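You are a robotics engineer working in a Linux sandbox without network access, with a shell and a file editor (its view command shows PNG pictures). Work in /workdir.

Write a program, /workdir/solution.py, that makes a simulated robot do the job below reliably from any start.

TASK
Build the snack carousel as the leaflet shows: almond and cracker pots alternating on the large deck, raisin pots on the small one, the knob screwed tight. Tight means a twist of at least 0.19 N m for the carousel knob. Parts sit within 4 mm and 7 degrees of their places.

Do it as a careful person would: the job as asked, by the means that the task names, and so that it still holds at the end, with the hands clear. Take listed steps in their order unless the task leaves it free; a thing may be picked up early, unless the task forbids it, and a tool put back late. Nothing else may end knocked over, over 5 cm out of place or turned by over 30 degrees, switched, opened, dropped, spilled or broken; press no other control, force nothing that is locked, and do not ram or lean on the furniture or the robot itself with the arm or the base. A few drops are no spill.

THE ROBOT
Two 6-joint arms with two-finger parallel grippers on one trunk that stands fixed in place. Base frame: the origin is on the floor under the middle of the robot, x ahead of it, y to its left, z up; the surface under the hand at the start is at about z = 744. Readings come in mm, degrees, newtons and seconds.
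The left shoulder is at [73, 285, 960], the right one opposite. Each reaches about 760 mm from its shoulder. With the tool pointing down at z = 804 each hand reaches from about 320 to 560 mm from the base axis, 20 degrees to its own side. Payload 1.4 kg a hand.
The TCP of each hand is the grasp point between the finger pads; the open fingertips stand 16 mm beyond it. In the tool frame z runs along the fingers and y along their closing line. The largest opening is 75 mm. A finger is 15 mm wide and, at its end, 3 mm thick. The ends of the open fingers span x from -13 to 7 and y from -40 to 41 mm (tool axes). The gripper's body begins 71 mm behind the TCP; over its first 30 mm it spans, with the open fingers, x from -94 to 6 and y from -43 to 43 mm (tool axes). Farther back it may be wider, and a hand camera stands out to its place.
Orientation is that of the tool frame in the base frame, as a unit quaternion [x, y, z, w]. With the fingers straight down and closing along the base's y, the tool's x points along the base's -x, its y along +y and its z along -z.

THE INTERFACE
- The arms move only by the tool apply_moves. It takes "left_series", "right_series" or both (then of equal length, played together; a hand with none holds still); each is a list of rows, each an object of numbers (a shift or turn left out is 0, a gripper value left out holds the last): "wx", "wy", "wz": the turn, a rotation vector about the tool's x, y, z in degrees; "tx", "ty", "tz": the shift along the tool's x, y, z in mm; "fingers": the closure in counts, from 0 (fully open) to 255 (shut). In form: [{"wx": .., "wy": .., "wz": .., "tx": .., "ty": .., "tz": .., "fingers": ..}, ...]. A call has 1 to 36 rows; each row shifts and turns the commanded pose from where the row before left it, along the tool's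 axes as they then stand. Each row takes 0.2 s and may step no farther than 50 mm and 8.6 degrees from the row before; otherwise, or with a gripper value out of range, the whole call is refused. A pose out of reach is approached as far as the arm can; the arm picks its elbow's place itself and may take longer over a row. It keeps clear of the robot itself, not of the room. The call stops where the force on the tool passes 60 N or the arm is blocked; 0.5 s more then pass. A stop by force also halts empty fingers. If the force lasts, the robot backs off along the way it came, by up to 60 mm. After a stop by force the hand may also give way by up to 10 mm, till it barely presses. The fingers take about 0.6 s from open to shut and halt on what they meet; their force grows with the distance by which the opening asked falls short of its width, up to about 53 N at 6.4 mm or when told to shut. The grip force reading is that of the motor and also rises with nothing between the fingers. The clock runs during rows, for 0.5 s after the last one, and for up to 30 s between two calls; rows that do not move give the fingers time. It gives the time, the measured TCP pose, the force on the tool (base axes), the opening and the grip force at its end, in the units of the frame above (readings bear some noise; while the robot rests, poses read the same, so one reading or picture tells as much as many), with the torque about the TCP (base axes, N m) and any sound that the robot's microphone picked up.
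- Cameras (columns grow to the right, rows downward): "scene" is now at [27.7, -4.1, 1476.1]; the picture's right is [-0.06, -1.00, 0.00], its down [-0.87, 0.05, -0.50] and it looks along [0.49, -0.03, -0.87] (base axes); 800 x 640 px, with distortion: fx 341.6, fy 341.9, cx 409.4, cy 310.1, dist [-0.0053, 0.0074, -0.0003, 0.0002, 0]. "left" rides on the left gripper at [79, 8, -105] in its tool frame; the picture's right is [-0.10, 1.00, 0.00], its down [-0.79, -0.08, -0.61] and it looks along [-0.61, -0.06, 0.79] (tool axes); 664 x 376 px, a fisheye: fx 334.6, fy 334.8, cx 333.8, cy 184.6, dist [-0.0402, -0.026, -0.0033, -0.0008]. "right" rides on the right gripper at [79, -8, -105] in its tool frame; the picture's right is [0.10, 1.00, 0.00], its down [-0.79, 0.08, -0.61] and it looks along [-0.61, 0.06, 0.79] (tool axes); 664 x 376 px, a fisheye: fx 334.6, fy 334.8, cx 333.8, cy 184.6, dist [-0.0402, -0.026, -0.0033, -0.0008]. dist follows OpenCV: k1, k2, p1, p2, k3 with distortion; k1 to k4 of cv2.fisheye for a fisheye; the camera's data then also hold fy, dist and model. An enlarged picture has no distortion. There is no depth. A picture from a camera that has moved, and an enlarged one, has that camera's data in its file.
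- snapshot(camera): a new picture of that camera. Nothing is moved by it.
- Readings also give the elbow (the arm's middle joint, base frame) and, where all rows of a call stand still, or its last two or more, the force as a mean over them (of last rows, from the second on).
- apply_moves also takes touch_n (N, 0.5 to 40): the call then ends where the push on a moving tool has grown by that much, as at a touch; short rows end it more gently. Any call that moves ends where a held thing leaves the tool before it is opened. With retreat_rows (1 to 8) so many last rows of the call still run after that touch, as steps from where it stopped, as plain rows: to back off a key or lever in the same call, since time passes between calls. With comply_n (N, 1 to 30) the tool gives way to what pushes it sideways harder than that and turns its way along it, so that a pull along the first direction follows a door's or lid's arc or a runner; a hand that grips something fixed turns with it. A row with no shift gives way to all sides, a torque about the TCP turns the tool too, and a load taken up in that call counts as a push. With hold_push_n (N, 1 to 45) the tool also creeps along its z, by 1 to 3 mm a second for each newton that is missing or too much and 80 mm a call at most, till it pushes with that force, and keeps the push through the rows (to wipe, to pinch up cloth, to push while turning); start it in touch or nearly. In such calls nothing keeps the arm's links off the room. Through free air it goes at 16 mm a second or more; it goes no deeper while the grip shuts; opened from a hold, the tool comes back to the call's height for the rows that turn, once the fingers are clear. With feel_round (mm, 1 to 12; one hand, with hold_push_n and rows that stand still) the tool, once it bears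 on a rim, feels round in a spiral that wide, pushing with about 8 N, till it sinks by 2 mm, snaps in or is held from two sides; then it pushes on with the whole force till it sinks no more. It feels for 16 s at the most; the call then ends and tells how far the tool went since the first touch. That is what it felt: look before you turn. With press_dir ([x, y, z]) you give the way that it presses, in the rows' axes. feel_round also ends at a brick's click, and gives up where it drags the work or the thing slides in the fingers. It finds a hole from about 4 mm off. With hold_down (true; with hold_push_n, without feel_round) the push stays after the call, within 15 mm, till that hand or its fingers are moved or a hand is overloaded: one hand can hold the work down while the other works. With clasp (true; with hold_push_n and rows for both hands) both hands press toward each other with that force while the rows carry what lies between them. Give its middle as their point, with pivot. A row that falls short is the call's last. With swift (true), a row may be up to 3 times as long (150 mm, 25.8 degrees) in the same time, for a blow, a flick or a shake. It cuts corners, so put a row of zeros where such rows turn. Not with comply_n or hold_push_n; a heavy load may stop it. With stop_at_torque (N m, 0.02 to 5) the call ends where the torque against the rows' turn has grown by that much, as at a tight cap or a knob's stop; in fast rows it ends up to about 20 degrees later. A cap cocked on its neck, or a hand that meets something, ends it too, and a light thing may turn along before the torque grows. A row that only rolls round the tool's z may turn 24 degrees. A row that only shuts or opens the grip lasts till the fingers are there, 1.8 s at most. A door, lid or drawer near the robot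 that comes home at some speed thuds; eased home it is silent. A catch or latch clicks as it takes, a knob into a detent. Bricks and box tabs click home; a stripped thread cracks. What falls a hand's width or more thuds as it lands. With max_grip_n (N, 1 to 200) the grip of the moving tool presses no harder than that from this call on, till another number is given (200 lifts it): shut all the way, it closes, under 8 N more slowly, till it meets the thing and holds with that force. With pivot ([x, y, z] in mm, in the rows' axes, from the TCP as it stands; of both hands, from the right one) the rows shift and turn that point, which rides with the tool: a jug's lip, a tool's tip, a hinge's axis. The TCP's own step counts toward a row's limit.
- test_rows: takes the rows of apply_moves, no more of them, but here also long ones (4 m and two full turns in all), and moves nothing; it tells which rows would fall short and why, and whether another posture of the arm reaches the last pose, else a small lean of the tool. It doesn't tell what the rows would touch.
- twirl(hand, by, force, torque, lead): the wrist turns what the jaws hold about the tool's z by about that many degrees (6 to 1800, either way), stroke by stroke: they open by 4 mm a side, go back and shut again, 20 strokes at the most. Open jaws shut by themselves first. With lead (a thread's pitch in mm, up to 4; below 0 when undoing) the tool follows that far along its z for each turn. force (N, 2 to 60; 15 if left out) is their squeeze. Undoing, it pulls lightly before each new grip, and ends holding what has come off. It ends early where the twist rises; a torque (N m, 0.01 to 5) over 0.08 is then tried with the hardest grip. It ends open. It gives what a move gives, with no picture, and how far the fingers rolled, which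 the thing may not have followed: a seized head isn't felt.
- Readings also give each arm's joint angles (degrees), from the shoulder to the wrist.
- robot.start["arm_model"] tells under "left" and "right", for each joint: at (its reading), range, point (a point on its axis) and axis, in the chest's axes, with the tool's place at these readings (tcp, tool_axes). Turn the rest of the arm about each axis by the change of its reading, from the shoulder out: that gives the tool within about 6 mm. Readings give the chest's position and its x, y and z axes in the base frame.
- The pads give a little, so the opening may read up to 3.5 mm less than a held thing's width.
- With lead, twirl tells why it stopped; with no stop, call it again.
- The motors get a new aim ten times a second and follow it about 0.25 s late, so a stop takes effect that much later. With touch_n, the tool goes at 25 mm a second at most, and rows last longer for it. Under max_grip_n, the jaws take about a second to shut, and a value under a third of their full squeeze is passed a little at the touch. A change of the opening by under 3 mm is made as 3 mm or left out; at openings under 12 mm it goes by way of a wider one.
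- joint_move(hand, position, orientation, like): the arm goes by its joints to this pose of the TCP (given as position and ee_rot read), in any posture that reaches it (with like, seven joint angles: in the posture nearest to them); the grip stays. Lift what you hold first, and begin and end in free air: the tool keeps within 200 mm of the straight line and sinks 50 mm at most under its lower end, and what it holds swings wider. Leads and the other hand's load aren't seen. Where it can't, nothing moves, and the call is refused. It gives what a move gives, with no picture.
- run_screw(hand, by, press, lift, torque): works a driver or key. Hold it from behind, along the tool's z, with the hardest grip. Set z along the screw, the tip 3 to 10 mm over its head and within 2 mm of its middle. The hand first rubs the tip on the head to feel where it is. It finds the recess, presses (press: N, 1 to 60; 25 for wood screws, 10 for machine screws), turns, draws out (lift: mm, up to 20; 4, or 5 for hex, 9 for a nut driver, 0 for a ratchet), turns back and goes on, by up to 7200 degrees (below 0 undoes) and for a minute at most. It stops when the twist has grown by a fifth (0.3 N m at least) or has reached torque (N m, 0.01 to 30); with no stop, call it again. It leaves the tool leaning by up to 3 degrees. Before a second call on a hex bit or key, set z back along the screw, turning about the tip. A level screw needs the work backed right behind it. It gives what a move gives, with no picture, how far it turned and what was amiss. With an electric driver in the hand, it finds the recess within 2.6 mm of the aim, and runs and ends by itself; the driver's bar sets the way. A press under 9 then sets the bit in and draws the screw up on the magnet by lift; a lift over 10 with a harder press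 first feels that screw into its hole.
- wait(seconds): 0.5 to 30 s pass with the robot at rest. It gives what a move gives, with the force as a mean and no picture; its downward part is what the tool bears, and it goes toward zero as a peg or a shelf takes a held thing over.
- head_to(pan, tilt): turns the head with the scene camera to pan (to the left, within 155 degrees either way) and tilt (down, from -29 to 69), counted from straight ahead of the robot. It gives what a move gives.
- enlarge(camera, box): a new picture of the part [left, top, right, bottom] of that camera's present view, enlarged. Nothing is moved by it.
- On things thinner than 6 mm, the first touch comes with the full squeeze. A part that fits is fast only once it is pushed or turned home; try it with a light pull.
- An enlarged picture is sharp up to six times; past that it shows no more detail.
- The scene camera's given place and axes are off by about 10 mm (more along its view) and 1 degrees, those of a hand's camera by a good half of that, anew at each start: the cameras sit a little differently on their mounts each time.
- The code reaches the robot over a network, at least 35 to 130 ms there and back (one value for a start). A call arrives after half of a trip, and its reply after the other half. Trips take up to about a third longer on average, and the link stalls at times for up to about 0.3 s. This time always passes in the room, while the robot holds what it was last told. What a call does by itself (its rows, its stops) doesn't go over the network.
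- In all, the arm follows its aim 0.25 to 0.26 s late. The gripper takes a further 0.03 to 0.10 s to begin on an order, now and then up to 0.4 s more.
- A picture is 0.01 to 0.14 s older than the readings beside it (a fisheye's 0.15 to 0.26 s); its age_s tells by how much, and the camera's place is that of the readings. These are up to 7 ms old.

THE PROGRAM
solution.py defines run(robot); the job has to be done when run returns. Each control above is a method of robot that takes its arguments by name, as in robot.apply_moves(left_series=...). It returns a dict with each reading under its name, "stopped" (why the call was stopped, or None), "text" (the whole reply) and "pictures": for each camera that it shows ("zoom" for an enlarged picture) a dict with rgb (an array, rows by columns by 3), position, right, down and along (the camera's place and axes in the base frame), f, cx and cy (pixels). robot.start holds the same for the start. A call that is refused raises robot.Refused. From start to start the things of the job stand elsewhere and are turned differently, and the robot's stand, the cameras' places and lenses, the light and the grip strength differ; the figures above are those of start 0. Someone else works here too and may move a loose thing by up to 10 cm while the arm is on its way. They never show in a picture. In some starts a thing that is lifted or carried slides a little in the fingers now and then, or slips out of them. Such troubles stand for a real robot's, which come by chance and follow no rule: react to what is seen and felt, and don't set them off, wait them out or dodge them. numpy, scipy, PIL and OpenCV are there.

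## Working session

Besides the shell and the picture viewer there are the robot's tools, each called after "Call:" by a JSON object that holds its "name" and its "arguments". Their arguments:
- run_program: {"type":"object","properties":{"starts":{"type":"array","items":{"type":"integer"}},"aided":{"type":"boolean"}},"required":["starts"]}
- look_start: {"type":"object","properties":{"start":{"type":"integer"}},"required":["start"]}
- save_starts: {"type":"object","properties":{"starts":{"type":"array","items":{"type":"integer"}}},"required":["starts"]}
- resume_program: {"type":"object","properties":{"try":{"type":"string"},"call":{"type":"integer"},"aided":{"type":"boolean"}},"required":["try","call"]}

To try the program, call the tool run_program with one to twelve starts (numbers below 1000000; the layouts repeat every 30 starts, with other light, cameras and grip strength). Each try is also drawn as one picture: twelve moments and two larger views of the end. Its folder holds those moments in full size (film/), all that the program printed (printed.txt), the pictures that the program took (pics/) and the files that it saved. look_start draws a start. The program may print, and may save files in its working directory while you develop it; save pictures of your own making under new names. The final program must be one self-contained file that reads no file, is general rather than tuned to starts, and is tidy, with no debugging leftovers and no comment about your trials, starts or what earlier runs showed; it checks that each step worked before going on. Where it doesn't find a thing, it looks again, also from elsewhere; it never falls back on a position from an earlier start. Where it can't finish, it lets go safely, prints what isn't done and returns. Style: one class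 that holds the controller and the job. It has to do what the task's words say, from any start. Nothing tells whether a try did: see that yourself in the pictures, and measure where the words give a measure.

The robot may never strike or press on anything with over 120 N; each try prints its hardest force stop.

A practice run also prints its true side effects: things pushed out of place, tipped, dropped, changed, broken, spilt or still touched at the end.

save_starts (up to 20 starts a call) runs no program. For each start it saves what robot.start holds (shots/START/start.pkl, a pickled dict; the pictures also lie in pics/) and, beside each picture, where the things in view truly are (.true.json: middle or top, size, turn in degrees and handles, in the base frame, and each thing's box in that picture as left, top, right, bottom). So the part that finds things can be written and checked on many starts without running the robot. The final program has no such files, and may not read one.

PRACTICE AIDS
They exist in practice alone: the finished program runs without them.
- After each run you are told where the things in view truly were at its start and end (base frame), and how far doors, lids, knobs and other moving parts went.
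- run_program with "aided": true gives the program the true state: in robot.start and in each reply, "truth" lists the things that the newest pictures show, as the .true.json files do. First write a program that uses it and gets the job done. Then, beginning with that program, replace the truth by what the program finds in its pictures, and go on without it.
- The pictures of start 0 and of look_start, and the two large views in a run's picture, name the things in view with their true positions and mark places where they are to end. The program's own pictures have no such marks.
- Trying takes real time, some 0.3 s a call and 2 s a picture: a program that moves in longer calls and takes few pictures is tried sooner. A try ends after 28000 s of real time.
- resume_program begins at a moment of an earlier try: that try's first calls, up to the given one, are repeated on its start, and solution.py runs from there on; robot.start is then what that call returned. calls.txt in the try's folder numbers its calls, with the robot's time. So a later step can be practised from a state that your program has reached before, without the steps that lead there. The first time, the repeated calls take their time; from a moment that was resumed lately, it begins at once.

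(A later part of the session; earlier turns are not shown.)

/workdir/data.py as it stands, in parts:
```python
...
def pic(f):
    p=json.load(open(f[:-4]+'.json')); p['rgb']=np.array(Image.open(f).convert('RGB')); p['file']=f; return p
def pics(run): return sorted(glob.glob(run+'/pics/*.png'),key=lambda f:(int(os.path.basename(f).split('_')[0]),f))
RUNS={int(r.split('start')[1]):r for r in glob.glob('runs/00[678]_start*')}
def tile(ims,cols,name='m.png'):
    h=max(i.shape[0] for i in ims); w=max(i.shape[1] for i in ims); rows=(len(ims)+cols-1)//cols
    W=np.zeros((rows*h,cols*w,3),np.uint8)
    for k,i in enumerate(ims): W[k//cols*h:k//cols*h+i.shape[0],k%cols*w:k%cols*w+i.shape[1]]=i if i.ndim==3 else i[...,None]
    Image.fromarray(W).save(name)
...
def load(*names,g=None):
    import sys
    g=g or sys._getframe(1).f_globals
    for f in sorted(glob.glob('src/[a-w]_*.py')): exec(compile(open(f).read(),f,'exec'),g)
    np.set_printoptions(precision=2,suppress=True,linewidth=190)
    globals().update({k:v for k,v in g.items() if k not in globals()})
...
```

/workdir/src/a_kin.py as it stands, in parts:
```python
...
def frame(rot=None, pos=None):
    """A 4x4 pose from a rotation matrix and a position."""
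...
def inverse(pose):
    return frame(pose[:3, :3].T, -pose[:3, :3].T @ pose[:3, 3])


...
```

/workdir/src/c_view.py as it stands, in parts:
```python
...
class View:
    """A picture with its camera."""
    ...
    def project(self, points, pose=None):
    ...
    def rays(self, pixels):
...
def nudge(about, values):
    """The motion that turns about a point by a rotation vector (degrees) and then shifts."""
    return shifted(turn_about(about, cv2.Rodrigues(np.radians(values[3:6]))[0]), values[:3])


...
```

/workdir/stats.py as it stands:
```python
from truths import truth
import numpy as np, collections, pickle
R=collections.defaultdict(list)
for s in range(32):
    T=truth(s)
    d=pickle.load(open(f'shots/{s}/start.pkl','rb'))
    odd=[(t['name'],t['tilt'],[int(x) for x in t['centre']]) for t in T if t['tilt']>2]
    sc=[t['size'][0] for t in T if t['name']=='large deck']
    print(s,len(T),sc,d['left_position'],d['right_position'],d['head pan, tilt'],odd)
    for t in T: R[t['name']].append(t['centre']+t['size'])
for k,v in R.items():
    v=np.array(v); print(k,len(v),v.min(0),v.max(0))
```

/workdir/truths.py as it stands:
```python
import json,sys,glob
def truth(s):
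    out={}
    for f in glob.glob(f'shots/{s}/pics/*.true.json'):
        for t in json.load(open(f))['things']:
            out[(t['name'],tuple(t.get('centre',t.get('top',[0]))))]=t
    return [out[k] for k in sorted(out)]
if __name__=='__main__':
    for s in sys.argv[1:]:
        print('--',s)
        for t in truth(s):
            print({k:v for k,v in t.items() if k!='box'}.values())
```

```bash
cd /workdir && cat src/x_common.py src/x_view.py src/x3.py data.py armfit.py
```

```text
import pickle, time
np.set_printoptions(precision=2,suppress=True,linewidth=170)
class Rec:
    def __init__(s,robot):
        s.r=robot; s.start=robot.start; s.Refused=robot.Refused; s.log=[('start',{},s.strip(robot.start))]
    def strip(s,r):
        o=dict(r); o['pictures']={c:{k:v for k,v in p.items() if k!='rgb'} for c,p in r.get('pictures',{}).items()}; return o
    def __getattr__(s,n):
        def f(**k):
            r=getattr(s.r,n)(**k); s.log.append((n,k,s.strip(r))); return r
        return f
    def save(s): pickle.dump(s.log,open('log.pkl','wb'))
def rowsof(T,poses):
    rows=[]
    for P in poses:
        D=inverse(T)@P; w=turn_of(D[:3,:3]); rows.append(dict(zip(('wx','wy','wz','tx','ty','tz'),map(float,[*w,*D[:3,3]])))); T=P
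    return rows
class XA:
    def __init__(s,robot,h):
        s.r=robot;s.h=h;s.K=Kinematics(h,robot.start['arm_model'][h],np.array(robot.start['chest position'])); s.take(robot.start); s.cmd=s.T.copy()
    def take(s,r):
        s.last=r; s.T=frame(Rotation.from_quat(r[s.h+'_ee_rot']).as_matrix(),r[s.h+'_position']); s.F=np.array(r[s.h+'_ft_force']); s.M=np.array(r[s.h+'_wrist_torque']); s.w=r[s.h+'_width']
    def play(s,poses,fingers=None,**k):
        for i in range(0,len(poses),36):
            rows=rowsof(s.cmd,poses[i:i+36])
            if fingers is not None:
                for r in rows: r['fingers']=fingers
            s.take(s.r.apply_moves(**{s.h+'_series':rows},**k)); s.cmd=poses[i:i+36][-1]
    def go(s,T,step=25,deg=7,**k): s.play(line_of_poses(s.cmd,T,step,deg),**k)
    def show(s,tag):
        print(tag,'t',s.last['t'],'err',s.T[:3,3]-s.cmd[:3,3],turn_of(s.T[:3,:3]@s.cmd[:3,:3].T),'dq',(s.K.solve(s.T[None])[0]-s.K.solve(s.cmd[None])[0])[0],'F',s.F,s.M,s.last['stopped'])
def down(p,yaw=0,tilt=0):
    return frame(spin(UP,yaw)@spin([0,1,0],180-tilt),p)
class View:
    def __init__(self, picture):
        self.rgb = picture.get("rgb")
        axes = np.stack([picture["right"], picture["down"], picture["along"]], 1)
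        self.pose = frame(Rotation.from_matrix(axes).as_matrix(), picture["position"])
        self.focal = np.array([picture["f"], picture.get("fy", picture["f"])], float)
        self.middle = np.array([picture["cx"], picture["cy"]], float)
        self.model = picture.get("model")
        self.dist = np.array(picture.get("dist", np.zeros(5)), float)
    def project(self, points):
        local = (np.asarray(points, float) - self.pose[:3, 3]) @ self.pose[:3, :3]
        k = self.dist
        if self.model == "fisheye":
            radius = np.maximum(norm(local[..., :2]), 1e-9)
            t = np.minimum(np.arctan2(radius, local[..., 2]), 1.3)
            flat = local[..., :2] * (t * np.polyval([*k[::-1], 1], t * t) / radius)[..., None]
        else:
            flat = local[..., :2] / np.maximum(local[..., 2:], 1e-3)
            r2 = np.sum(flat ** 2, -1, keepdims=True)
            flat = flat * (1 + k[0] * r2 + k[1] * r2 ** 2 + 2 * (flat @ k[[3, 2]])[..., None]) + r2 * k[[3, 2]]
        return flat * self.focal + self.middle
def boxof(v,lo,hi):
    P=np.array([[x,y,z] for x in(lo[0],hi[0]) for y in(lo[1],hi[1]) for z in(lo[2],hi[2])]); u=v.project(P)
    return [int(max(0,u[:,0].min())),int(max(0,u[:,1].min())),int(min(v.rgb.shape[1],u[:,0].max())),int(min(v.rgb.shape[0],u[:,1].max()))]
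def jgo(a,q):
    q0=a.K.solve(a.cmd[None])[0][0]; n=int(np.abs(np.array(q)-q0).sum()/7)+1
    a.play([a.K.pose(q0+(np.array(q)-q0)*(i+1)/n) for i in range(n)])
def run(robot):
    robot=Rec(robot); a=XA(robot,'right'); b=XA(robot,'left')
    b.go(down([230,330,990])); 
    PARK=[-15,-38,92,80,90,0]
    jgo(a,PARK); jgo(b,PARK)
    v=View(robot.snapshot(camera='scene')['pictures']['scene'])
    for y in (-450,-170,110,400):
        c=v.project(np.array([485,y,760.])); h=v.focal[0]*0.26
        robot.enlarge(camera='scene',box=[int(c[0]-h*1.25),int(c[1]-h),int(c[0]+h*1.25),int(c[1]+h)])
    rng=np.random.default_rng(1)
    for arm,sg,N in ((a,-1,34),(b,1,24)):
        jgo(arm,arm.K.solve(down([400,300*sg,920])[None])[0][0])
        k=0
        while k<N:
            P=down([rng.uniform(340,600),sg*rng.uniform(170,380),rng.uniform(880,960)],-sg*rng.uniform(-60,80),rng.uniform(-25,25))
            if arm is b and k%2: P=shifted(arm.cmd,rng.normal(0,3,3))
            q,room,_=arm.K.solve(P[None]); c=carry(P,[80,0,-105]); d=unit(P[:3,3]-c); hit=c+d*(760-c[2])/d[2]
            if room[0]<4 or not(380<hit[0]<660 and 50<sg*hit[1]<450) or sg*c[1]<140 or _[0,3,1]<-450 or c[1]<-470 or sg*_[0,3,1]<160: continue
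            arm.go(P); robot.wait(seconds=0.5); robot.snapshot(camera=arm.h); k+=1
        jgo(arm,PARK)
    for n,k,r in robot.log:
        if 'leant' in r['text'] or r['stopped']: print(r['text'])
    robot.save()
import json,glob,os,numpy as np,pickle
from PIL import Image
from truths import truth
def pic(f):
    p=json.load(open(f[:-4]+'.json')); p['rgb']=np.array(Image.open(f).convert('RGB')); p['file']=f; return p
def pics(run): return sorted(glob.glob(run+'/pics/*.png'),key=lambda f:(int(os.path.basename(f).split('_')[0]),f))
RUNS={int(r.split('start')[1]):r for r in glob.glob('runs/00[678]_start*')}
def tile(ims,cols,name='m.png'):
    h=max(i.shape[0] for i in ims); w=max(i.shape[1] for i in ims); rows=(len(ims)+cols-1)//cols
    W=np.zeros((rows*h,cols*w,3),np.uint8)
    for k,i in enumerate(ims): W[k//cols*h:k//cols*h+i.shape[0],k%cols*w:k%cols*w+i.shape[1]]=i if i.ndim==3 else i[...,None]
    Image.fromarray(W).save(name)
import cv2
def load(*names,g=None):
    import sys
    g=g or sys._getframe(1).f_globals
    for f in sorted(glob.glob('src/[a-w]_*.py')): exec(compile(open(f).read(),f,'exec'),g)
    np.set_printoptions(precision=2,suppress=True,linewidth=190)
    globals().update({k:v for k,v in g.items() if k not in globals()})
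KIND={'thrust bearing':'bearing','brass collar':'collar','carousel knob':'knob','marble foot':'foot'}
def true_scale(T):
    a=[(t['size'][0],{'large deck':202,'small deck':156}[t['name']]) for t in T if t['name'] in('large deck','small deck')]
    return sum(x for x,_ in a)/sum(y for _,y in a)
def true_parts(T,s,upright=True):
    out=[]
    for t in T:
        k=KIND.get(t['name'],t['name'])
        if k not in DRUMS or (upright and t['tilt']>1): continue
        p=Part.around(k,np.array(t['centre']),UP,s); p.pose[:3,:3]=spin(UP,t['yaw']+90); p.t=t; out.append(p)
    return out
def draw(v,parts,k=1,im=None,col=(0,255,255)):
    if im is None: im=cv2.resize(v.rgb,None,fx=k,fy=k,interpolation=cv2.INTER_CUBIC)
    for p in parts:
        e=Edges(v,p,2,parts)
        for u in v.project(carry(p.pose,e.local[e.trust>0])): cv2.circle(im,tuple(np.round(((u+0.5)*k-0.5)*16).astype(int)),12,col,-1,cv2.LINE_AA,4)
    return im
from data import *; load()
OUT=pickle.load(open('fits3.pkl','rb'))
def feats(K,T):
    q,_,J=K.solve(T[None]); q=q[0]; J=J[0]
    side=unit(np.cross(UP,J[0]-K.base)); z=T[:3,2]
    ax=np.array([UP,side,side,side,unit(np.cross(side,z)),z]); pt=np.array([K.base,J[0],J[1],J[2],J[3],J[3]])
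    m=[(1.3,(J[0]+J[1])/2,1),(1.0,(J[1]+J[2])/2,2),(0.4,J[2]*0.3+J[3]*0.7,3),(0.4,J[3]+35*z,4),(0.7,J[3]+80*z+10*T[:3,0],5)]
    tau=np.array([sum(np.dot(np.cross(c-pt[i],-9.81*k*UP),ax[i])/1000 for k,c,l in m if l>=i) for i in range(6)])
    tw=np.array([np.r_[np.radians(np.cross(ax[i],T[:3,3]-pt[i])),ax[i]] for i in range(6)])
    return q,tau,tw
def twist(T,Tt): return np.r_[Tt[:3,3]-T[:3,3],turn_of(Tt[:3,:3]@T[:3,:3].T)]
W=np.array([1,1,1,3,3,3.])
for s,o in OUT.items():
    d=pickle.load(open(f'shots/{s}/start.pkl','rb'))
    for h in('right','left'):
        K=Kinematics(h,d['arm_model'][h],np.array(d['chest position'])); Y=[];B={k:[] for k in('tool','off','grav','gain','back','world')}; qp=None; st=np.zeros(6)
        for f,cam,pose,r,sup in o['views']:
            if cam!=h: continue
            p=json.load(open(f[:-4]+'.json')); p['rgb']=np.zeros((2,2,3)); C0=View(p).pose
            T=frame(Rotation.from_quat(r[h+'_ee_rot']).as_matrix(),r[h+'_position']); Tt=pose@inverse(C0)@T
            q,tau,tw=feats(K,T); Y.append(twist(T,Tt)); R=T[:3,:3]
            B['tool'].append(np.kron(np.eye(2),R.T)); B['off'].append(tw); B['grav'].append((tw*tau[:,None])[1:5]); B['gain'].append(tw*np.radians(q-[0,30,80,70,90,0])[:,None])
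            st=np.clip(st+(q-(qp if qp is not None else q))/0.1,-1,1); B['back'].append(tw*st[:,None]); qp=q
            B['world'].append(np.array([np.r_[e,0,0,0] for e in np.eye(3)]+[np.r_[np.radians(np.cross(e,T[:3,3]-[450,0,900])),e] for e in np.eye(3)]))
        Y=np.array(Y); print(s,h,end='')
        for use in (('tool','world','off','grav','back'),) or (('tool','off'),('tool','off','grav'),('tool','off','gain'),('tool','off','back'),('tool','off','world'),('tool','off','back','grav'),('tool','off','grav','gain','back','world')):
            A=np.concatenate([np.array(B[k]) for k in use],1); A2=(A*W).transpose(0,2,1).reshape(-1,A.shape[1]); y=(Y*W).ravel(); w=np.ones(len(y))
            for i in range(5):
                x=np.linalg.solve(A2.T@(A2*w[:,None])+np.diag(0.09/np.array([6]*3+[1]*3+[15]*3+[0.3]*3+[2]*6+[0.3,0.3,1,2]+[0.2]*6)**2),A2.T@(y*w)); w=1/(1+((y-A2@x)/1.5)**2)
            res=(y-A2@x).reshape(-1,6)/W
            print('   ',1.48*np.median(np.abs(res),0), '\n     ',*np.split(x.round(2),[6,12,18,22]))
```

View /workdir/start0/pics/000_scene.png

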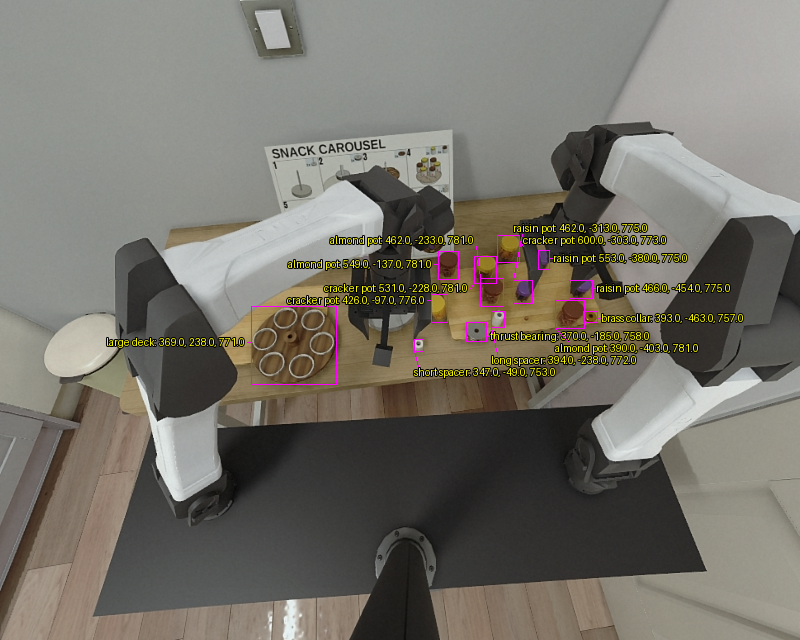

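```bash
cd /workdir && python3 stats.py | cut -c1-220; cat fitall.py; python3 -c "
from truths import truth
for t in truth(19): print(t)
"
```

```text
0 16 [192.0] [273.5, 2.5, 969.3] [352.3, -287.8, 968.0] [-3.2, 60.3] [('cracker pot', 12, [426, -97, 776])]
1 16 [203.0] [272.3, 20.0, 966.5] [346.8, -315.8, 965.6] [-3.0, 58.4] [('almond pot', 16, [583, -126, 776]), ('long spacer', 90, [335, -225, 752])]
2 16 [195.0] [273.1, -9.7, 955.1] [362.8, -353.1, 953.8] [1.6, 59.2] [('almond pot', 17, [619, -445, 764]), ('almond pot', 14, [627, -257, 763]), ('brass collar', 23, [613, -501, 739]), ('cracker pot', 90, [572, -133, 75
3 16 [191.0] [271.9, 24.7, 957.0] [337.7, -279.4, 956.9] [-0.6, 55.8] [('almond pot', 17, [636, -104, 766]), ('raisin pot', 90, [679, -410, 751])]
4 16 [201.0] [273.0, 15.7, 960.2] [308.3, -247.5, 1014.3] [-4.7, 59.1] [('raisin pot', 17, [456, -535, 762]), ('thrust bearing', 19, [358, -182, 748])]
5 16 [207.0] [273.4, -7.4, 961.8] [339.6, -288.1, 961.0] [-2.0, 61.6] [('almond pot', 19, [301, -251, 772]), ('brass collar', 32, [293, -408, 747]), ('carousel knob', 180, [340, -560, 756]), ('cracker pot', 16, [538, -36
6 16 [192.0] [267.5, 51.7, 995.0] [306.1, -248.5, 1005.4] [2.4, 57.3] [('almond pot', 15, [613, -198, 781]), ('cracker pot', 18, [378, -212, 782]), ('cracker pot', 67, [499, -55, 779]), ('cracker pot', 13, [614, -272, 78
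7 16 [195.0] [272.5, 3.5, 963.3] [339.2, -389.1, 963.5] [4.3, 58.6] [('almond pot', 17, [664, -453, 773])]
8 16 [194.0] [314.7, 107.7, 970.4] [310.2, -244.0, 970.1] [3.7, 57.7] [('almond pot', 90, [666, -16, 769]), ('cracker pot', 90, [668, -232, 768]), ('raisin pot', 17, [597, -443, 772]), ('thrust bearing', 18, [414, -60, 7
9 16 [214.0] [270.3, 20.2, 963.8] [305.2, -304.4, 998.5] [1.8, 59.6] [('long spacer', 90, [420, -91, 750])]
10 16 [194.0] [271.3, 36.9, 960.4] [202.5, -518.8, 959.0] [-5.8, 59.7] [('almond pot', 18, [667, -141, 769]), ('brass collar', 36, [484, -511, 747]), ('raisin pot', 90, [438, -457, 754])]
11 16 [205.0] [269.6, 45.0, 1001.8] [309.9, -244.3, 970.1] [-5.6, 58.2] [('almond pot', 17, [573, -448, 781]), ('brass collar', 24, [346, -274, 755]), ('cracker pot', 90, [621, -322, 769]), ('raisin pot', 90, [595, -527,
12 16 [202.0] [273.0, -6.0, 966.7] [251.5, -302.8, 965.4] [-2.8, 58.8] [('brass collar', 24, [314, -375, 751]), ('cracker pot', 90, [582, -281, 765]), ('raisin pot', 90, [354, -588, 761]), ('thrust bearing', 17, [345, -1
13 16 [208.0] [268.5, 42.6, 962.4] [339.5, -200.4, 962.5] [-0.5, 59.0] [('almond pot', 13, [577, -71, 773]), ('long spacer', 90, [630, -161, 749]), ('raisin pot', 90, [330, -217, 758]), ('raisin pot', 90, [442, -540, 758
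14 16 [198.0] [270.9, 37.7, 974.3] [279.5, -182.6, 1005.1] [-2.6, 59.6] [('brass collar', 20, [341, -391, 758]), ('cracker pot', 16, [575, -197, 783]), ('raisin pot', 90, [398, -512, 769]), ('thrust bearing', 14, [370, -
15 16 [191.0] [274.0, -1.3, 966.5] [271.5, -323.3, 965.3] [0.8, 59.4] [('raisin pot', 18, [410, -595, 767])]
16 16 [204.0] [268.6, 49.6, 967.1] [306.4, -248.7, 1027.9] [3.7, 58.5] [('almond pot', 48, [595, -115, 778]), ('raisin pot', 18, [362, -472, 769])]
17 16 [213.0] [271.3, 31.1, 973.4] [322.0, -299.6, 1018.5] [-0.1, 61.5] [('raisin pot', 90, [293, -340, 768])]
18 16 [196.0] [269.2, 41.8, 959.1] [319.8, -280.1, 958.1] [4.8, 60.9] [('cracker pot', 90, [344, -200, 757]), ('cracker pot', 15, [480, -93, 768]), ('raisin pot', 90, [363, -486, 753]), ('raisin pot', 90, [654, -440, 753
19 16 [216.0] [273.3, 1.6, 961.7] [181.0, -528.5, 960.2] [7.0, 56.4] []
20 16 [219.0] [270.0, 42.5, 960.7] [327.6, -216.7, 960.0] [4.4, 56.6] [('almond pot', 40, [668, -91, 775]), ('cracker pot', 11, [528, -20, 775]), ('cracker pot', 90, [700, -150, 760]), ('short spacer', 90, [435, -4, 747]
21 16 [196.0] [272.9, 8.1, 972.7] [291.0, -267.5, 972.1] [-7.3, 59.4] [('almond pot', 12, [556, -206, 780]), ('cracker pot', 12, [543, -334, 780])]
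22 16 [215.0] [265.2, 66.1, 962.6] [350.3, -257.1, 962.8] [1.0, 58.1] [('almond pot', 90, [653, -442, 762]), ('cracker pot', 20, [485, -53, 775])]
23 16 [199.0] [318.7, 102.0, 961.8] [357.4, -235.9, 961.6] [3.3, 59.5] [('carousel knob', 180, [527, -504, 757]), ('cracker pot', 90, [326, -218, 761]), ('cracker pot', 16, [604, -246, 772])]
24 16 [197.0] [273.1, 10.2, 974.3] [213.0, -515.6, 973.8] [3.4, 54.7] [('almond pot', 90, [524, -137, 772]), ('almond pot', 15, [631, -160, 783]), ('brass collar', 30, [444, -515, 760])]
25 16 [193.0] [271.1, 37.5, 964.1] [329.2, -216.4, 963.2] [1.1, 57.6] [('almond pot', 19, [628, -92, 773]), ('cracker pot', 18, [639, -294, 773]), ('long spacer', 90, [399, -234, 750]), ('raisin pot', 90, [365, -429, 758
26 16 [206.0] [271.1, 18.1, 997.9] [197.9, -522.6, 967.2] [4.8, 52.9] [('almond pot', 12, [402, -399, 776]), ('raisin pot', 90, [554, -608, 762])]
27 16 [193.0] [270.5, -28.6, 957.9] [319.4, -403.3, 958.1] [-2.4, 48.0] [('almond pot', 17, [594, -620, 768]), ('almond pot', 18, [616, -223, 768]), ('cracker pot', 14, [626, -380, 767]), ('raisin pot', 90, [350, -518, 7
28 16 [199.0] [270.8, 36.0, 967.5] [340.0, -321.5, 986.7] [5.4, 59.4] [('almond pot', 16, [543, -78, 777]), ('cracker pot', 12, [607, -268, 776]), ('cracker pot', 90, [609, -221, 766])]
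29 16 [207.0] [268.1, -46.7, 971.2] [258.7, -298.1, 1025.7] [-5.8, 57.6] [('cracker pot', 18, [537, -221, 781]), ('short spacer', 28, [375, -208, 758])]
30 16 [192.0] [271.2, 34.6, 968.7] [315.7, -235.7, 968.2] [-0.4, 52.8] [('cracker pot', 13, [427, -100, 777]), ('cracker pot', 15, [586, -303, 777])]
31 16 [203.0] [273.0, 3.1, 966.7] [325.8, -300.0, 1019.4] [-3.6, 58.1] [('almond pot', 16, [583, -126, 776]), ('long spacer', 90, [329, -224, 752])]
almond pot 96 [ 285. -620.  762.   45.   45.   57.] [668. -16. 788.  52.  52.  65.]
brass collar 32 [ 293. -566.  739.   27.   26.    9.] [ 618. -233.  761.   31.   30.   10.]
carousel knob 32 [ 340. -596.  752.   36.   36.   38.] [ 629. -291.  778.   41.   41.   43.]
cracker pot 96 [ 326. -424.  753.   45.   45.   57.] [700. -20. 788.  52.  52.  65.]
large deck 32 [350. 106. 757. 191. 191.  36.] [559. 336. 777. 219. 219.  41.]
long spacer 32 [ 329. -408.  747.   23.   22.   38.] [630. -36. 778.  26.  25.  43.]
raisin pot 96 [ 293. -641.  751.   38.   38.   44.] [698. -43. 781.  43.  43.  50.]
short spacer 32 [ 347. -455.  739.   23.   22.   17.] [569.  -4. 767.  26.  25.  19.]
small deck 32 [294. 344. 755. 148. 148.  32.] [618. 566. 775. 169. 169.  37.]
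thrust bearing 32 [ 345. -286.  738.   45.   43.   11.] [507.  19. 764.  52.  49.  13.]
from data import *; load()
import sys,time
def support(v,P):
    E=[Edges(v,p,2,P) for p in P]; return sum(e.support()*(e.trust.sum()+4) for e in E)/(1+sum(e.trust.sum() for e in E))
OUT={}
OUT=pickle.load(open("fits.pkl","rb"))
for s in map(int,sys.argv[1:]):
    t0=time.time()
    T=truth(s); sc=true_scale(T); P=true_parts(T,sc); F=pics(RUNS[s]); V=[View(pic(f)) for f in F[4:8]]
    L=pickle.load(open(RUNS[s]+'/log.pkl','rb')); recs=[]; last=None
    for n,k,r in L[1:]:
        if 'left_position' in r: last=r
        if r['pictures']: recs.append((k['camera'],last))
    C0=V[0].pose
    Q=[p for p in P if p.kind not in DECKS]
    C=swing_camera(V[1],Q,3)[0]
    for v in V: v.pose=C
    fit_camera(V,Q,[10]*3+[2]*3,[8,4,2])
    for i,p in enumerate(P):
        if p.kind in DECKS:
            c=[p.at(p.pose@frame(spin(UP,a))) for a in (0,30,60,90)]; P[i]=max(c,key=lambda p:Edges(V[3],p,8).support(6))
    fit_camera(V,P,[10]*3+[2]*3,[8,4,2,2])
    zt=[p for p in P if p.kind=='large deck'][0].pose[2,3]-9*sc
    v=V[2]; best=(-1e9,); g=cv2.GaussianBlur(v.grain,(0,0),2.5)
    for x in (450,510,570):
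      for y in (-60,0,60):
        f=Part('foot',frame(None,[x,y,zt]),sc); e=Edges(v,f,1); m=e.tags[:,0]==0
        d=np.stack(np.meshgrid(np.arange(-30,31,2.),np.arange(-30,31,2.),[0]),-1).reshape(-1,3)
        S=np.einsum('tpk,pk->t',sample(g,v.project(carry(f.pose,e.local[m])+d[:,None])),doubled(e.normals[m]))
        if S.max()>best[0]: best=(S.max(),f.at(shifted(f.pose,d[S.argmax()])))
    foot=fit_part(best[1],V[1:3],[10,10,0,0,0,0],[8,4,2,2],P); P.append(foot)
    print(s,'scene',V[0].eye-C0[:3,3],turn_of(V[0].pose[:3,:3]@C0[:3,:3].T),'foot',foot.middle,'%.2f'%support(V[1],P))
    out=dict(parts=[(p.kind,p.pose) for p in P],scale=sc,views=[(f,'scene',V[0].pose,None,1) for f in F[4:8]])
    for f,(cam,r) in zip(F[8:],recs[5:]):
        v=View(pic(f)); C0=v.pose
        v.blocked=cv2.dilate(cv2.morphologyEx(((v.tones[...,0]<62)&(norm(v.tones[...,1:])<16)).astype(np.uint8),cv2.MORPH_OPEN,np.ones((9,9))),np.ones((9,9)))
        if v.fisheye:
            res=[]
            for C in swing_camera(v,P,8,3):
                v.pose=C; fit_camera([v],P,[10]*3+[3]*3,[10,6,4,2,2]); res.append((support(v,P),v.pose))
                if res[-1][0]>0.6: break
            sup,v.pose=max(res,key=lambda a:a[0]); prev=v.pose; fresh=True
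        elif fresh:
            v.pose=prev; fit_camera([v],P,[3]*3+[1]*3,[4,2,2]); sup=support(v,P); fresh=False
        else: continue
        Tr=frame(Rotation.from_quat(r[cam+'_ee_rot']).as_matrix(),r[cam+'_position']); Tt=v.pose@inverse(C0)@Tr
        if s in(12,13,14): print('   ',cam[0],'fz'[1-v.fisheye],'%.2f'%sup,'dcam',v.eye-C0[:3,3],'dtcp',Tt[:3,3]-Tr[:3,3],'rot',turn_of(v.pose[:3,:3]@C0[:3,:3].T),'rot tool',turn_of(Tr[:3,:3].T@Tt[:3,:3]))
        out['views'].append((f,cam,v.pose,r,sup))
    OUT[s]=out
pickle.dump(OUT,open('fits.pkl','wb'))
{'name': 'almond pot', 'centre': [388.0, -385.0, 777.0], 'size': [51.0, 51.0, 64.0], 'yaw': -61.0, 'tilt': 0, 'foot_top_z': [745.0, 809.0], 'box': [57, 160, 100, 215]}
{'name': 'almond pot', 'centre': [497.0, -280.0, 777.0], 'size': [51.0, 51.0, 64.0], 'yaw': -10.0, 'tilt': 0, 'foot_top_z': [745.0, 809.0], 'box': [129, 216, 178, 275]}
{'name': 'almond pot', 'centre': [581.0, -425.0, 777.0], 'size': [51.0, 51.0, 64.0], 'yaw': 130.0, 'tilt': 0, 'foot_top_z': [745.0, 809.0], 'box': [92, 250, 133, 299]}
{'name': 'brass collar', 'centre': [475.0, -427.0, 750.0], 'size': [31.0, 30.0, 10.0], 'yaw': 31.0, 'tilt': 0, 'foot_top_z': [745.0, 755.0], 'box': [84, 210, 101, 228]}
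{'name': 'carousel knob', 'centre': [554.0, -491.0, 766.0], 'size': [41.0, 41.0, 43.0], 'yaw': 56.0, 'tilt': 0, 'foot_top_z': [745.0, 788.0], 'box': [74, 241, 98, 271]}
{'name': 'cracker pot', 'centre': [463.0, -191.0, 777.0], 'size': [51.0, 51.0, 64.0], 'yaw': -150.0, 'tilt': 0, 'foot_top_z': [745.0, 809.0], 'box': [171, 200, 224, 260]}
{'name': 'cracker pot', 'centre': [579.0, -255.0, 777.0], 'size': [51.0, 51.0, 64.0], 'yaw': 20.0, 'tilt': 0, 'foot_top_z': [745.0, 809.0], 'box': [163, 254, 201, 300]}
{'name': 'cracker pot', 'centre': [591.0, -323.0, 777.0], 'size': [51.0, 51.0, 64.0], 'yaw': 36.0, 'tilt': 0, 'foot_top_z': [745.0, 809.0], 'box': [133, 259, 179, 309]}
{'name': 'large deck', 'centre': [352.0, 250.0, 765.0], 'size': [216.0, 216.0, 41.0], 'yaw': -93.0, 'tilt': 0, 'foot_top_z': [744.0, 785.0], 'box': [457, 26, 609, 206]}
{'name': 'long spacer', 'centre': [401.0, -287.0, 766.0], 'size': [26.0, 24.0, 43.0], 'yaw': -80.0, 'tilt': 0, 'foot_top_z': [745.0, 788.0], 'box': [114, 170, 143, 205]}
{'name': 'raisin pot', 'centre': [455.0, -491.0, 769.0], 'size': [43.0, 43.0, 49.0], 'yaw': -171.0, 'tilt': 0, 'foot_top_z': [745.0, 794.0], 'box': [48, 202, 78, 238]}
{'name': 'raisin pot', 'centre': [491.0, -356.0, 769.0], 'size': [43.0, 43.0, 49.0], 'yaw': -70.0, 'tilt': 0, 'foot_top_z': [745.0, 794.0], 'box': [100, 215, 136, 259]}
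{'name': 'raisin pot', 'centre': [622.0, -514.0, 769.0], 'size': [43.0, 43.0, 49.0], 'yaw': -107.0, 'tilt': 0, 'foot_top_z': [745.0, 794.0], 'box': [80, 261, 106, 297]}
{'name': 'short spacer', 'centre': [515.0, -151.0, 754.0], 'size': [26.0, 24.0, 19.0], 'yaw': 135.0, 'tilt': 0, 'foot_top_z': [745.0, 764.0]}
{'name': 'small deck', 'centre': [421.0, 462.0, 763.0], 'size': [167.0, 167.0, 36.0], 'yaw': -30.0, 'tilt': 0, 'foot_top_z': [744.0, 781.0], 'box': [584, 118, 647, 217]}
{'name': 'thrust bearing', 'centre': [387.0, -204.0, 751.0], 'size': [51.0, 49.0, 13.0], 'yaw': -80.0, 'tilt': 0, 'foot_top_z': [745.0, 758.0], 'box': [159, 147, 199, 187]}
```

```bash
cd /workdir && python3 -c "
from data import *
F=pics(RUNS[12]); print([os.path.basename(f) for f in F])
L=pickle.load(open(RUNS[12]+'/log.pkl','rb'))
for n,k,r in L[-12:]: print(n,{a:b for a,b in k.items() if 'series' not in a},r.get('left_width'))
ims=[pic(f)['rgb'] for f in F[-6:]]
tile(ims,3)
"
```

```text
['000_left.png', '000_right.png', '000_scene.png', '005_scene.png', '006_zoom.png', '007_zoom.png', '008_zoom.png', '009_zoom.png', '013_right.png', '016_right.png', '020_right.png', '024_right.png', '028_right.png', '029_zoom.png', '035_left.png', '036_zoom.png', '039_left.png', '040_zoom.png', '044_left.png', '045_zoom.png', '048_zoom.png', '052_zoom.png', '055_zoom.png']
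wait {'seconds': 0.5} 75.1
snapshot {'camera': 'left'} None
enlarge {'camera': 'left', 'box': [180, 0, 480, 300]} None
apply_moves {} 75.1
wait {'seconds': 0.5} 75.1
enlarge {'camera': 'left', 'box': [200, 60, 460, 320]} None
apply_moves {} 37.1
wait {'seconds': 0.5} 37.1
enlarge {'camera': 'left', 'box': [200, 60, 460, 320]} None
apply_moves {} 2.0
wait {'seconds': 0.5} 2.0
enlarge {'camera': 'left', 'box': [200, 60, 460, 320]} None
```

View /workdir/m.png

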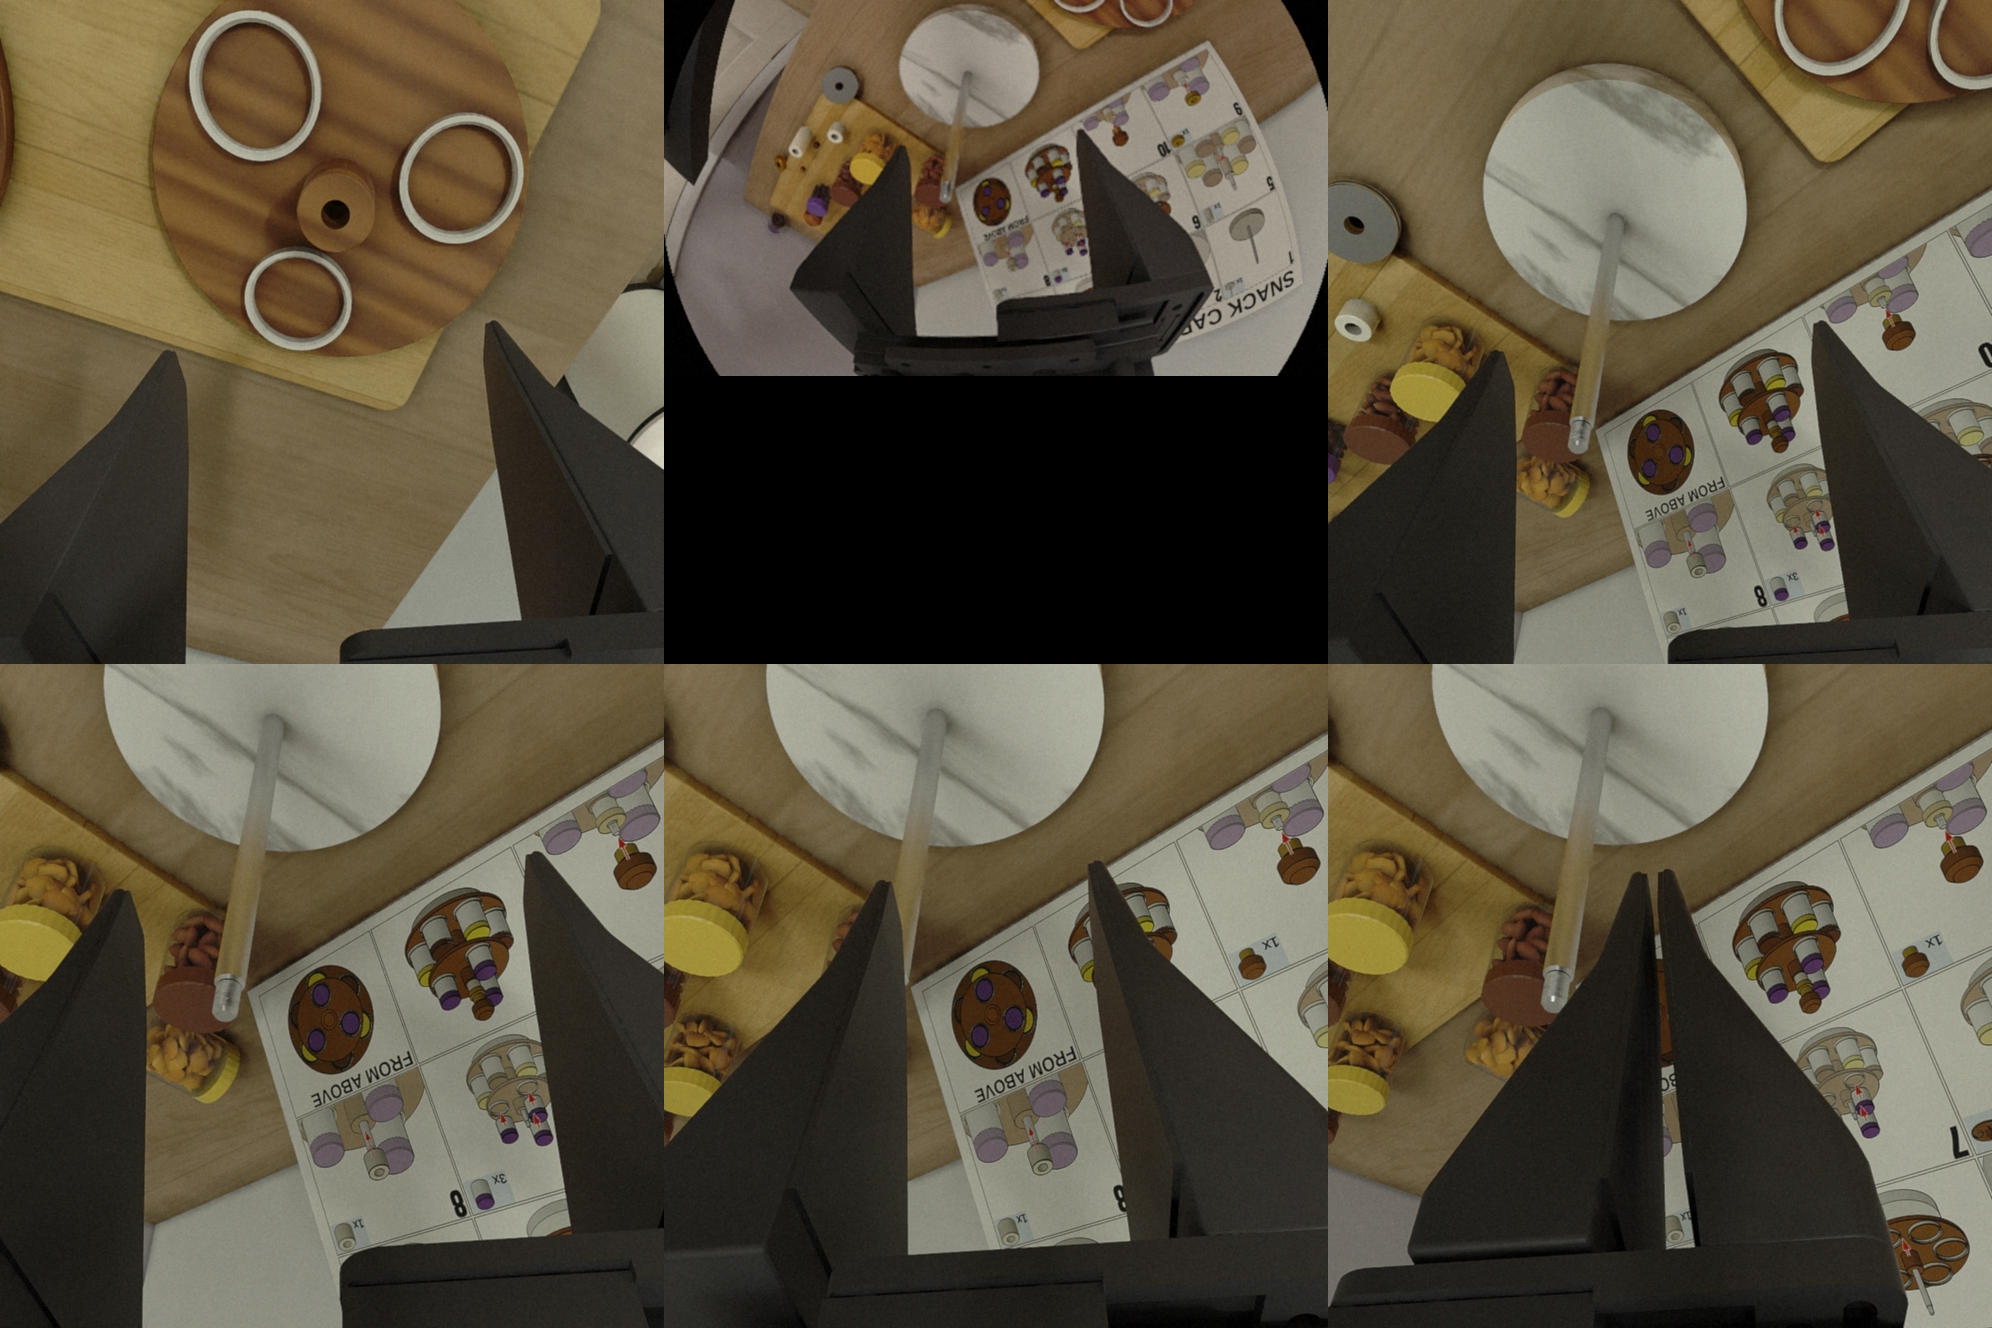

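```bash
cd /workdir && cat > t.py <<'E'
from data import *; load()
F=pics(RUNS[12]); L=pickle.load(open(RUNS[12]+'/log.pkl','rb'))
r=[r for n,k,r in L if 'left_position' in r][-1]
T=frame(Rotation.from_quat(r['left_ee_rot']).as_matrix(),r['left_position'])
V=[View(pic(f)) for f in F[-3:]]
for v in V: v.pose=inverse(T)@v.pose
W=[75.1,37.1,2.0]
# name: list of (view, side, px)
obs={'tipf':[(0,-1,(122,226)),(0,1,(534,188)),(1,-1,(885-664,217)),(1,1,(1093-664,197)),(2,-1,(1646-1328,208)),(2,1,(1660-1328,207))],
'tipb':[(0,-1,(129,229)),(0,1,(527,191)),(1,-1,(891-664,220)),(1,1,(1088-664,200))],
'back':[(0,-1,(144,272)),(0,1,(524,232)),(1,-1,(901-664,262)),(1,1,(1089-664,241))],
'knee':[(0,-1,(62,305)),(0,1,(608,270)),(1,-1,(838-664,301)),(1,1,(1148-664,277)),(2,-1,(1612-1328,291)),(2,1,(1705-1328,288))],
'heel':[(2,-1,(1422-1328,527)),(2,1,(1869-1328,499))],
'root':[(2,-1,(1408-1328,585)),(2,1,(1885-1328,563))],
'notch':[(1,-1,(792-664,525)),(1,1,(1178-664,492)),(2,-1,(1604-1328,513)),(2,1,(1692-1328,507))]}
N=list(obs); C=V[0].pose
def res(x):
    c=nudge(C[:3,3],x[:6])@C; o=[x[:6]/[5,5,5,.6,.6,.6]]
    for i,n in enumerate(N):
        p=x[6+3*i:9+3*i]
        for k,sg,u in obs[n]: o.append(V[k].project([p[0],sg*(W[k]/2+p[1]),p[2]],c)-u)
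    return np.concatenate(o)
s=optimize.least_squares(res,np.r_[np.zeros(6),np.tile([0,0,-10.],len(N))]); print(s.x[:6],np.abs(s.fun).mean())
for i,n in enumerate(N): print(n,s.x[6+3*i:9+3*i])
c=nudge(C[:3,3],s.x[:6])@C
for v in V: v.pose=c
for k,sg,u in [(0,-1,(142,660)),(0,-1,(146,400)),(0,1,(571,570)),(0,-1,(0,465)),(0,1,(664,425)),(1,-1,(907-664,588)),(1,1,(1129-664,575)),(1,-1,(830-664,410)),(1,-1,(765-664,580)),(1,-1,(831-664,607))]:
    d=V[k].rays(np.array(u,float)); print(k,sg,u,c[:3,3]+d*(sg*W[k]/2-c[1,3])/d[1])
E
python3 t.py
```

```text
[-0.    2.6   0.   -0.27  0.    0.02] 1.495110314160846
tipf [12.49  0.26 16.15]
tipb [11.45 -0.63 16.94]
back [ 1.8  -0.61 17.85]
knee [ 8.38  6.98 -3.73]
heel [ 13.47  23.25 -52.5 ]
root [ 11.6   23.64 -58.73]
notch [  8.85   4.06 -48.38]
0 -1 (142, 660) [-43.55 -37.55 -36.76]
0 -1 (146, 400) [-16.68 -37.55   0.15]
0 1 (571, 570) [-37.59  37.55 -28.06]
0 -1 (0, 465) [ 15.07 -37.55 -43.77]
0 1 (664, 425) [ 18.92  37.55 -48.35]
1 -1 (243, 588) [-33.22 -18.55 -30.63]
1 1 (465, 575) [-27.14  18.55 -34.62]
1 -1 (166, 410) [ 15.74 -18.55 -37.17]
1 -1 (101, 580) [ 20.09 -18.55 -63.65]
1 -1 (167, 607) [  1.5  -18.55 -55.13]
```

```bash
cd /workdir && cat > t.py <<'E'
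from data import *; load()
ims=[]
for s,h in ((19,'right'),(21,'left')):
    F=[f for f in pics(RUNS[s])[8:] if h in f]
    A=np.mean([pic(f)['rgb'] for f in F],0); A=255*(A/255)**0.6
    ims.append(cv2.resize(A.astype(np.uint8)[90:,80:600],None,fx=2,fy=2,interpolation=cv2.INTER_CUBIC))
tile(ims,1)
E
python3 t.py; ls runs/008_start19 runs/008_start19/film | head -30
```

```text
runs/008_start19:
calls.txt
film
film.png
log.pkl
pics
printed.txt
solution.py

runs/008_start19/film:
00_0s.png
01_18s.png
02_31s.png
03_49s.png
04_67s.png
05_84s.png
06_95s.png
07_115s.png
08_136s.png
09_160s.png
10_180s.png
11_204s.png
```

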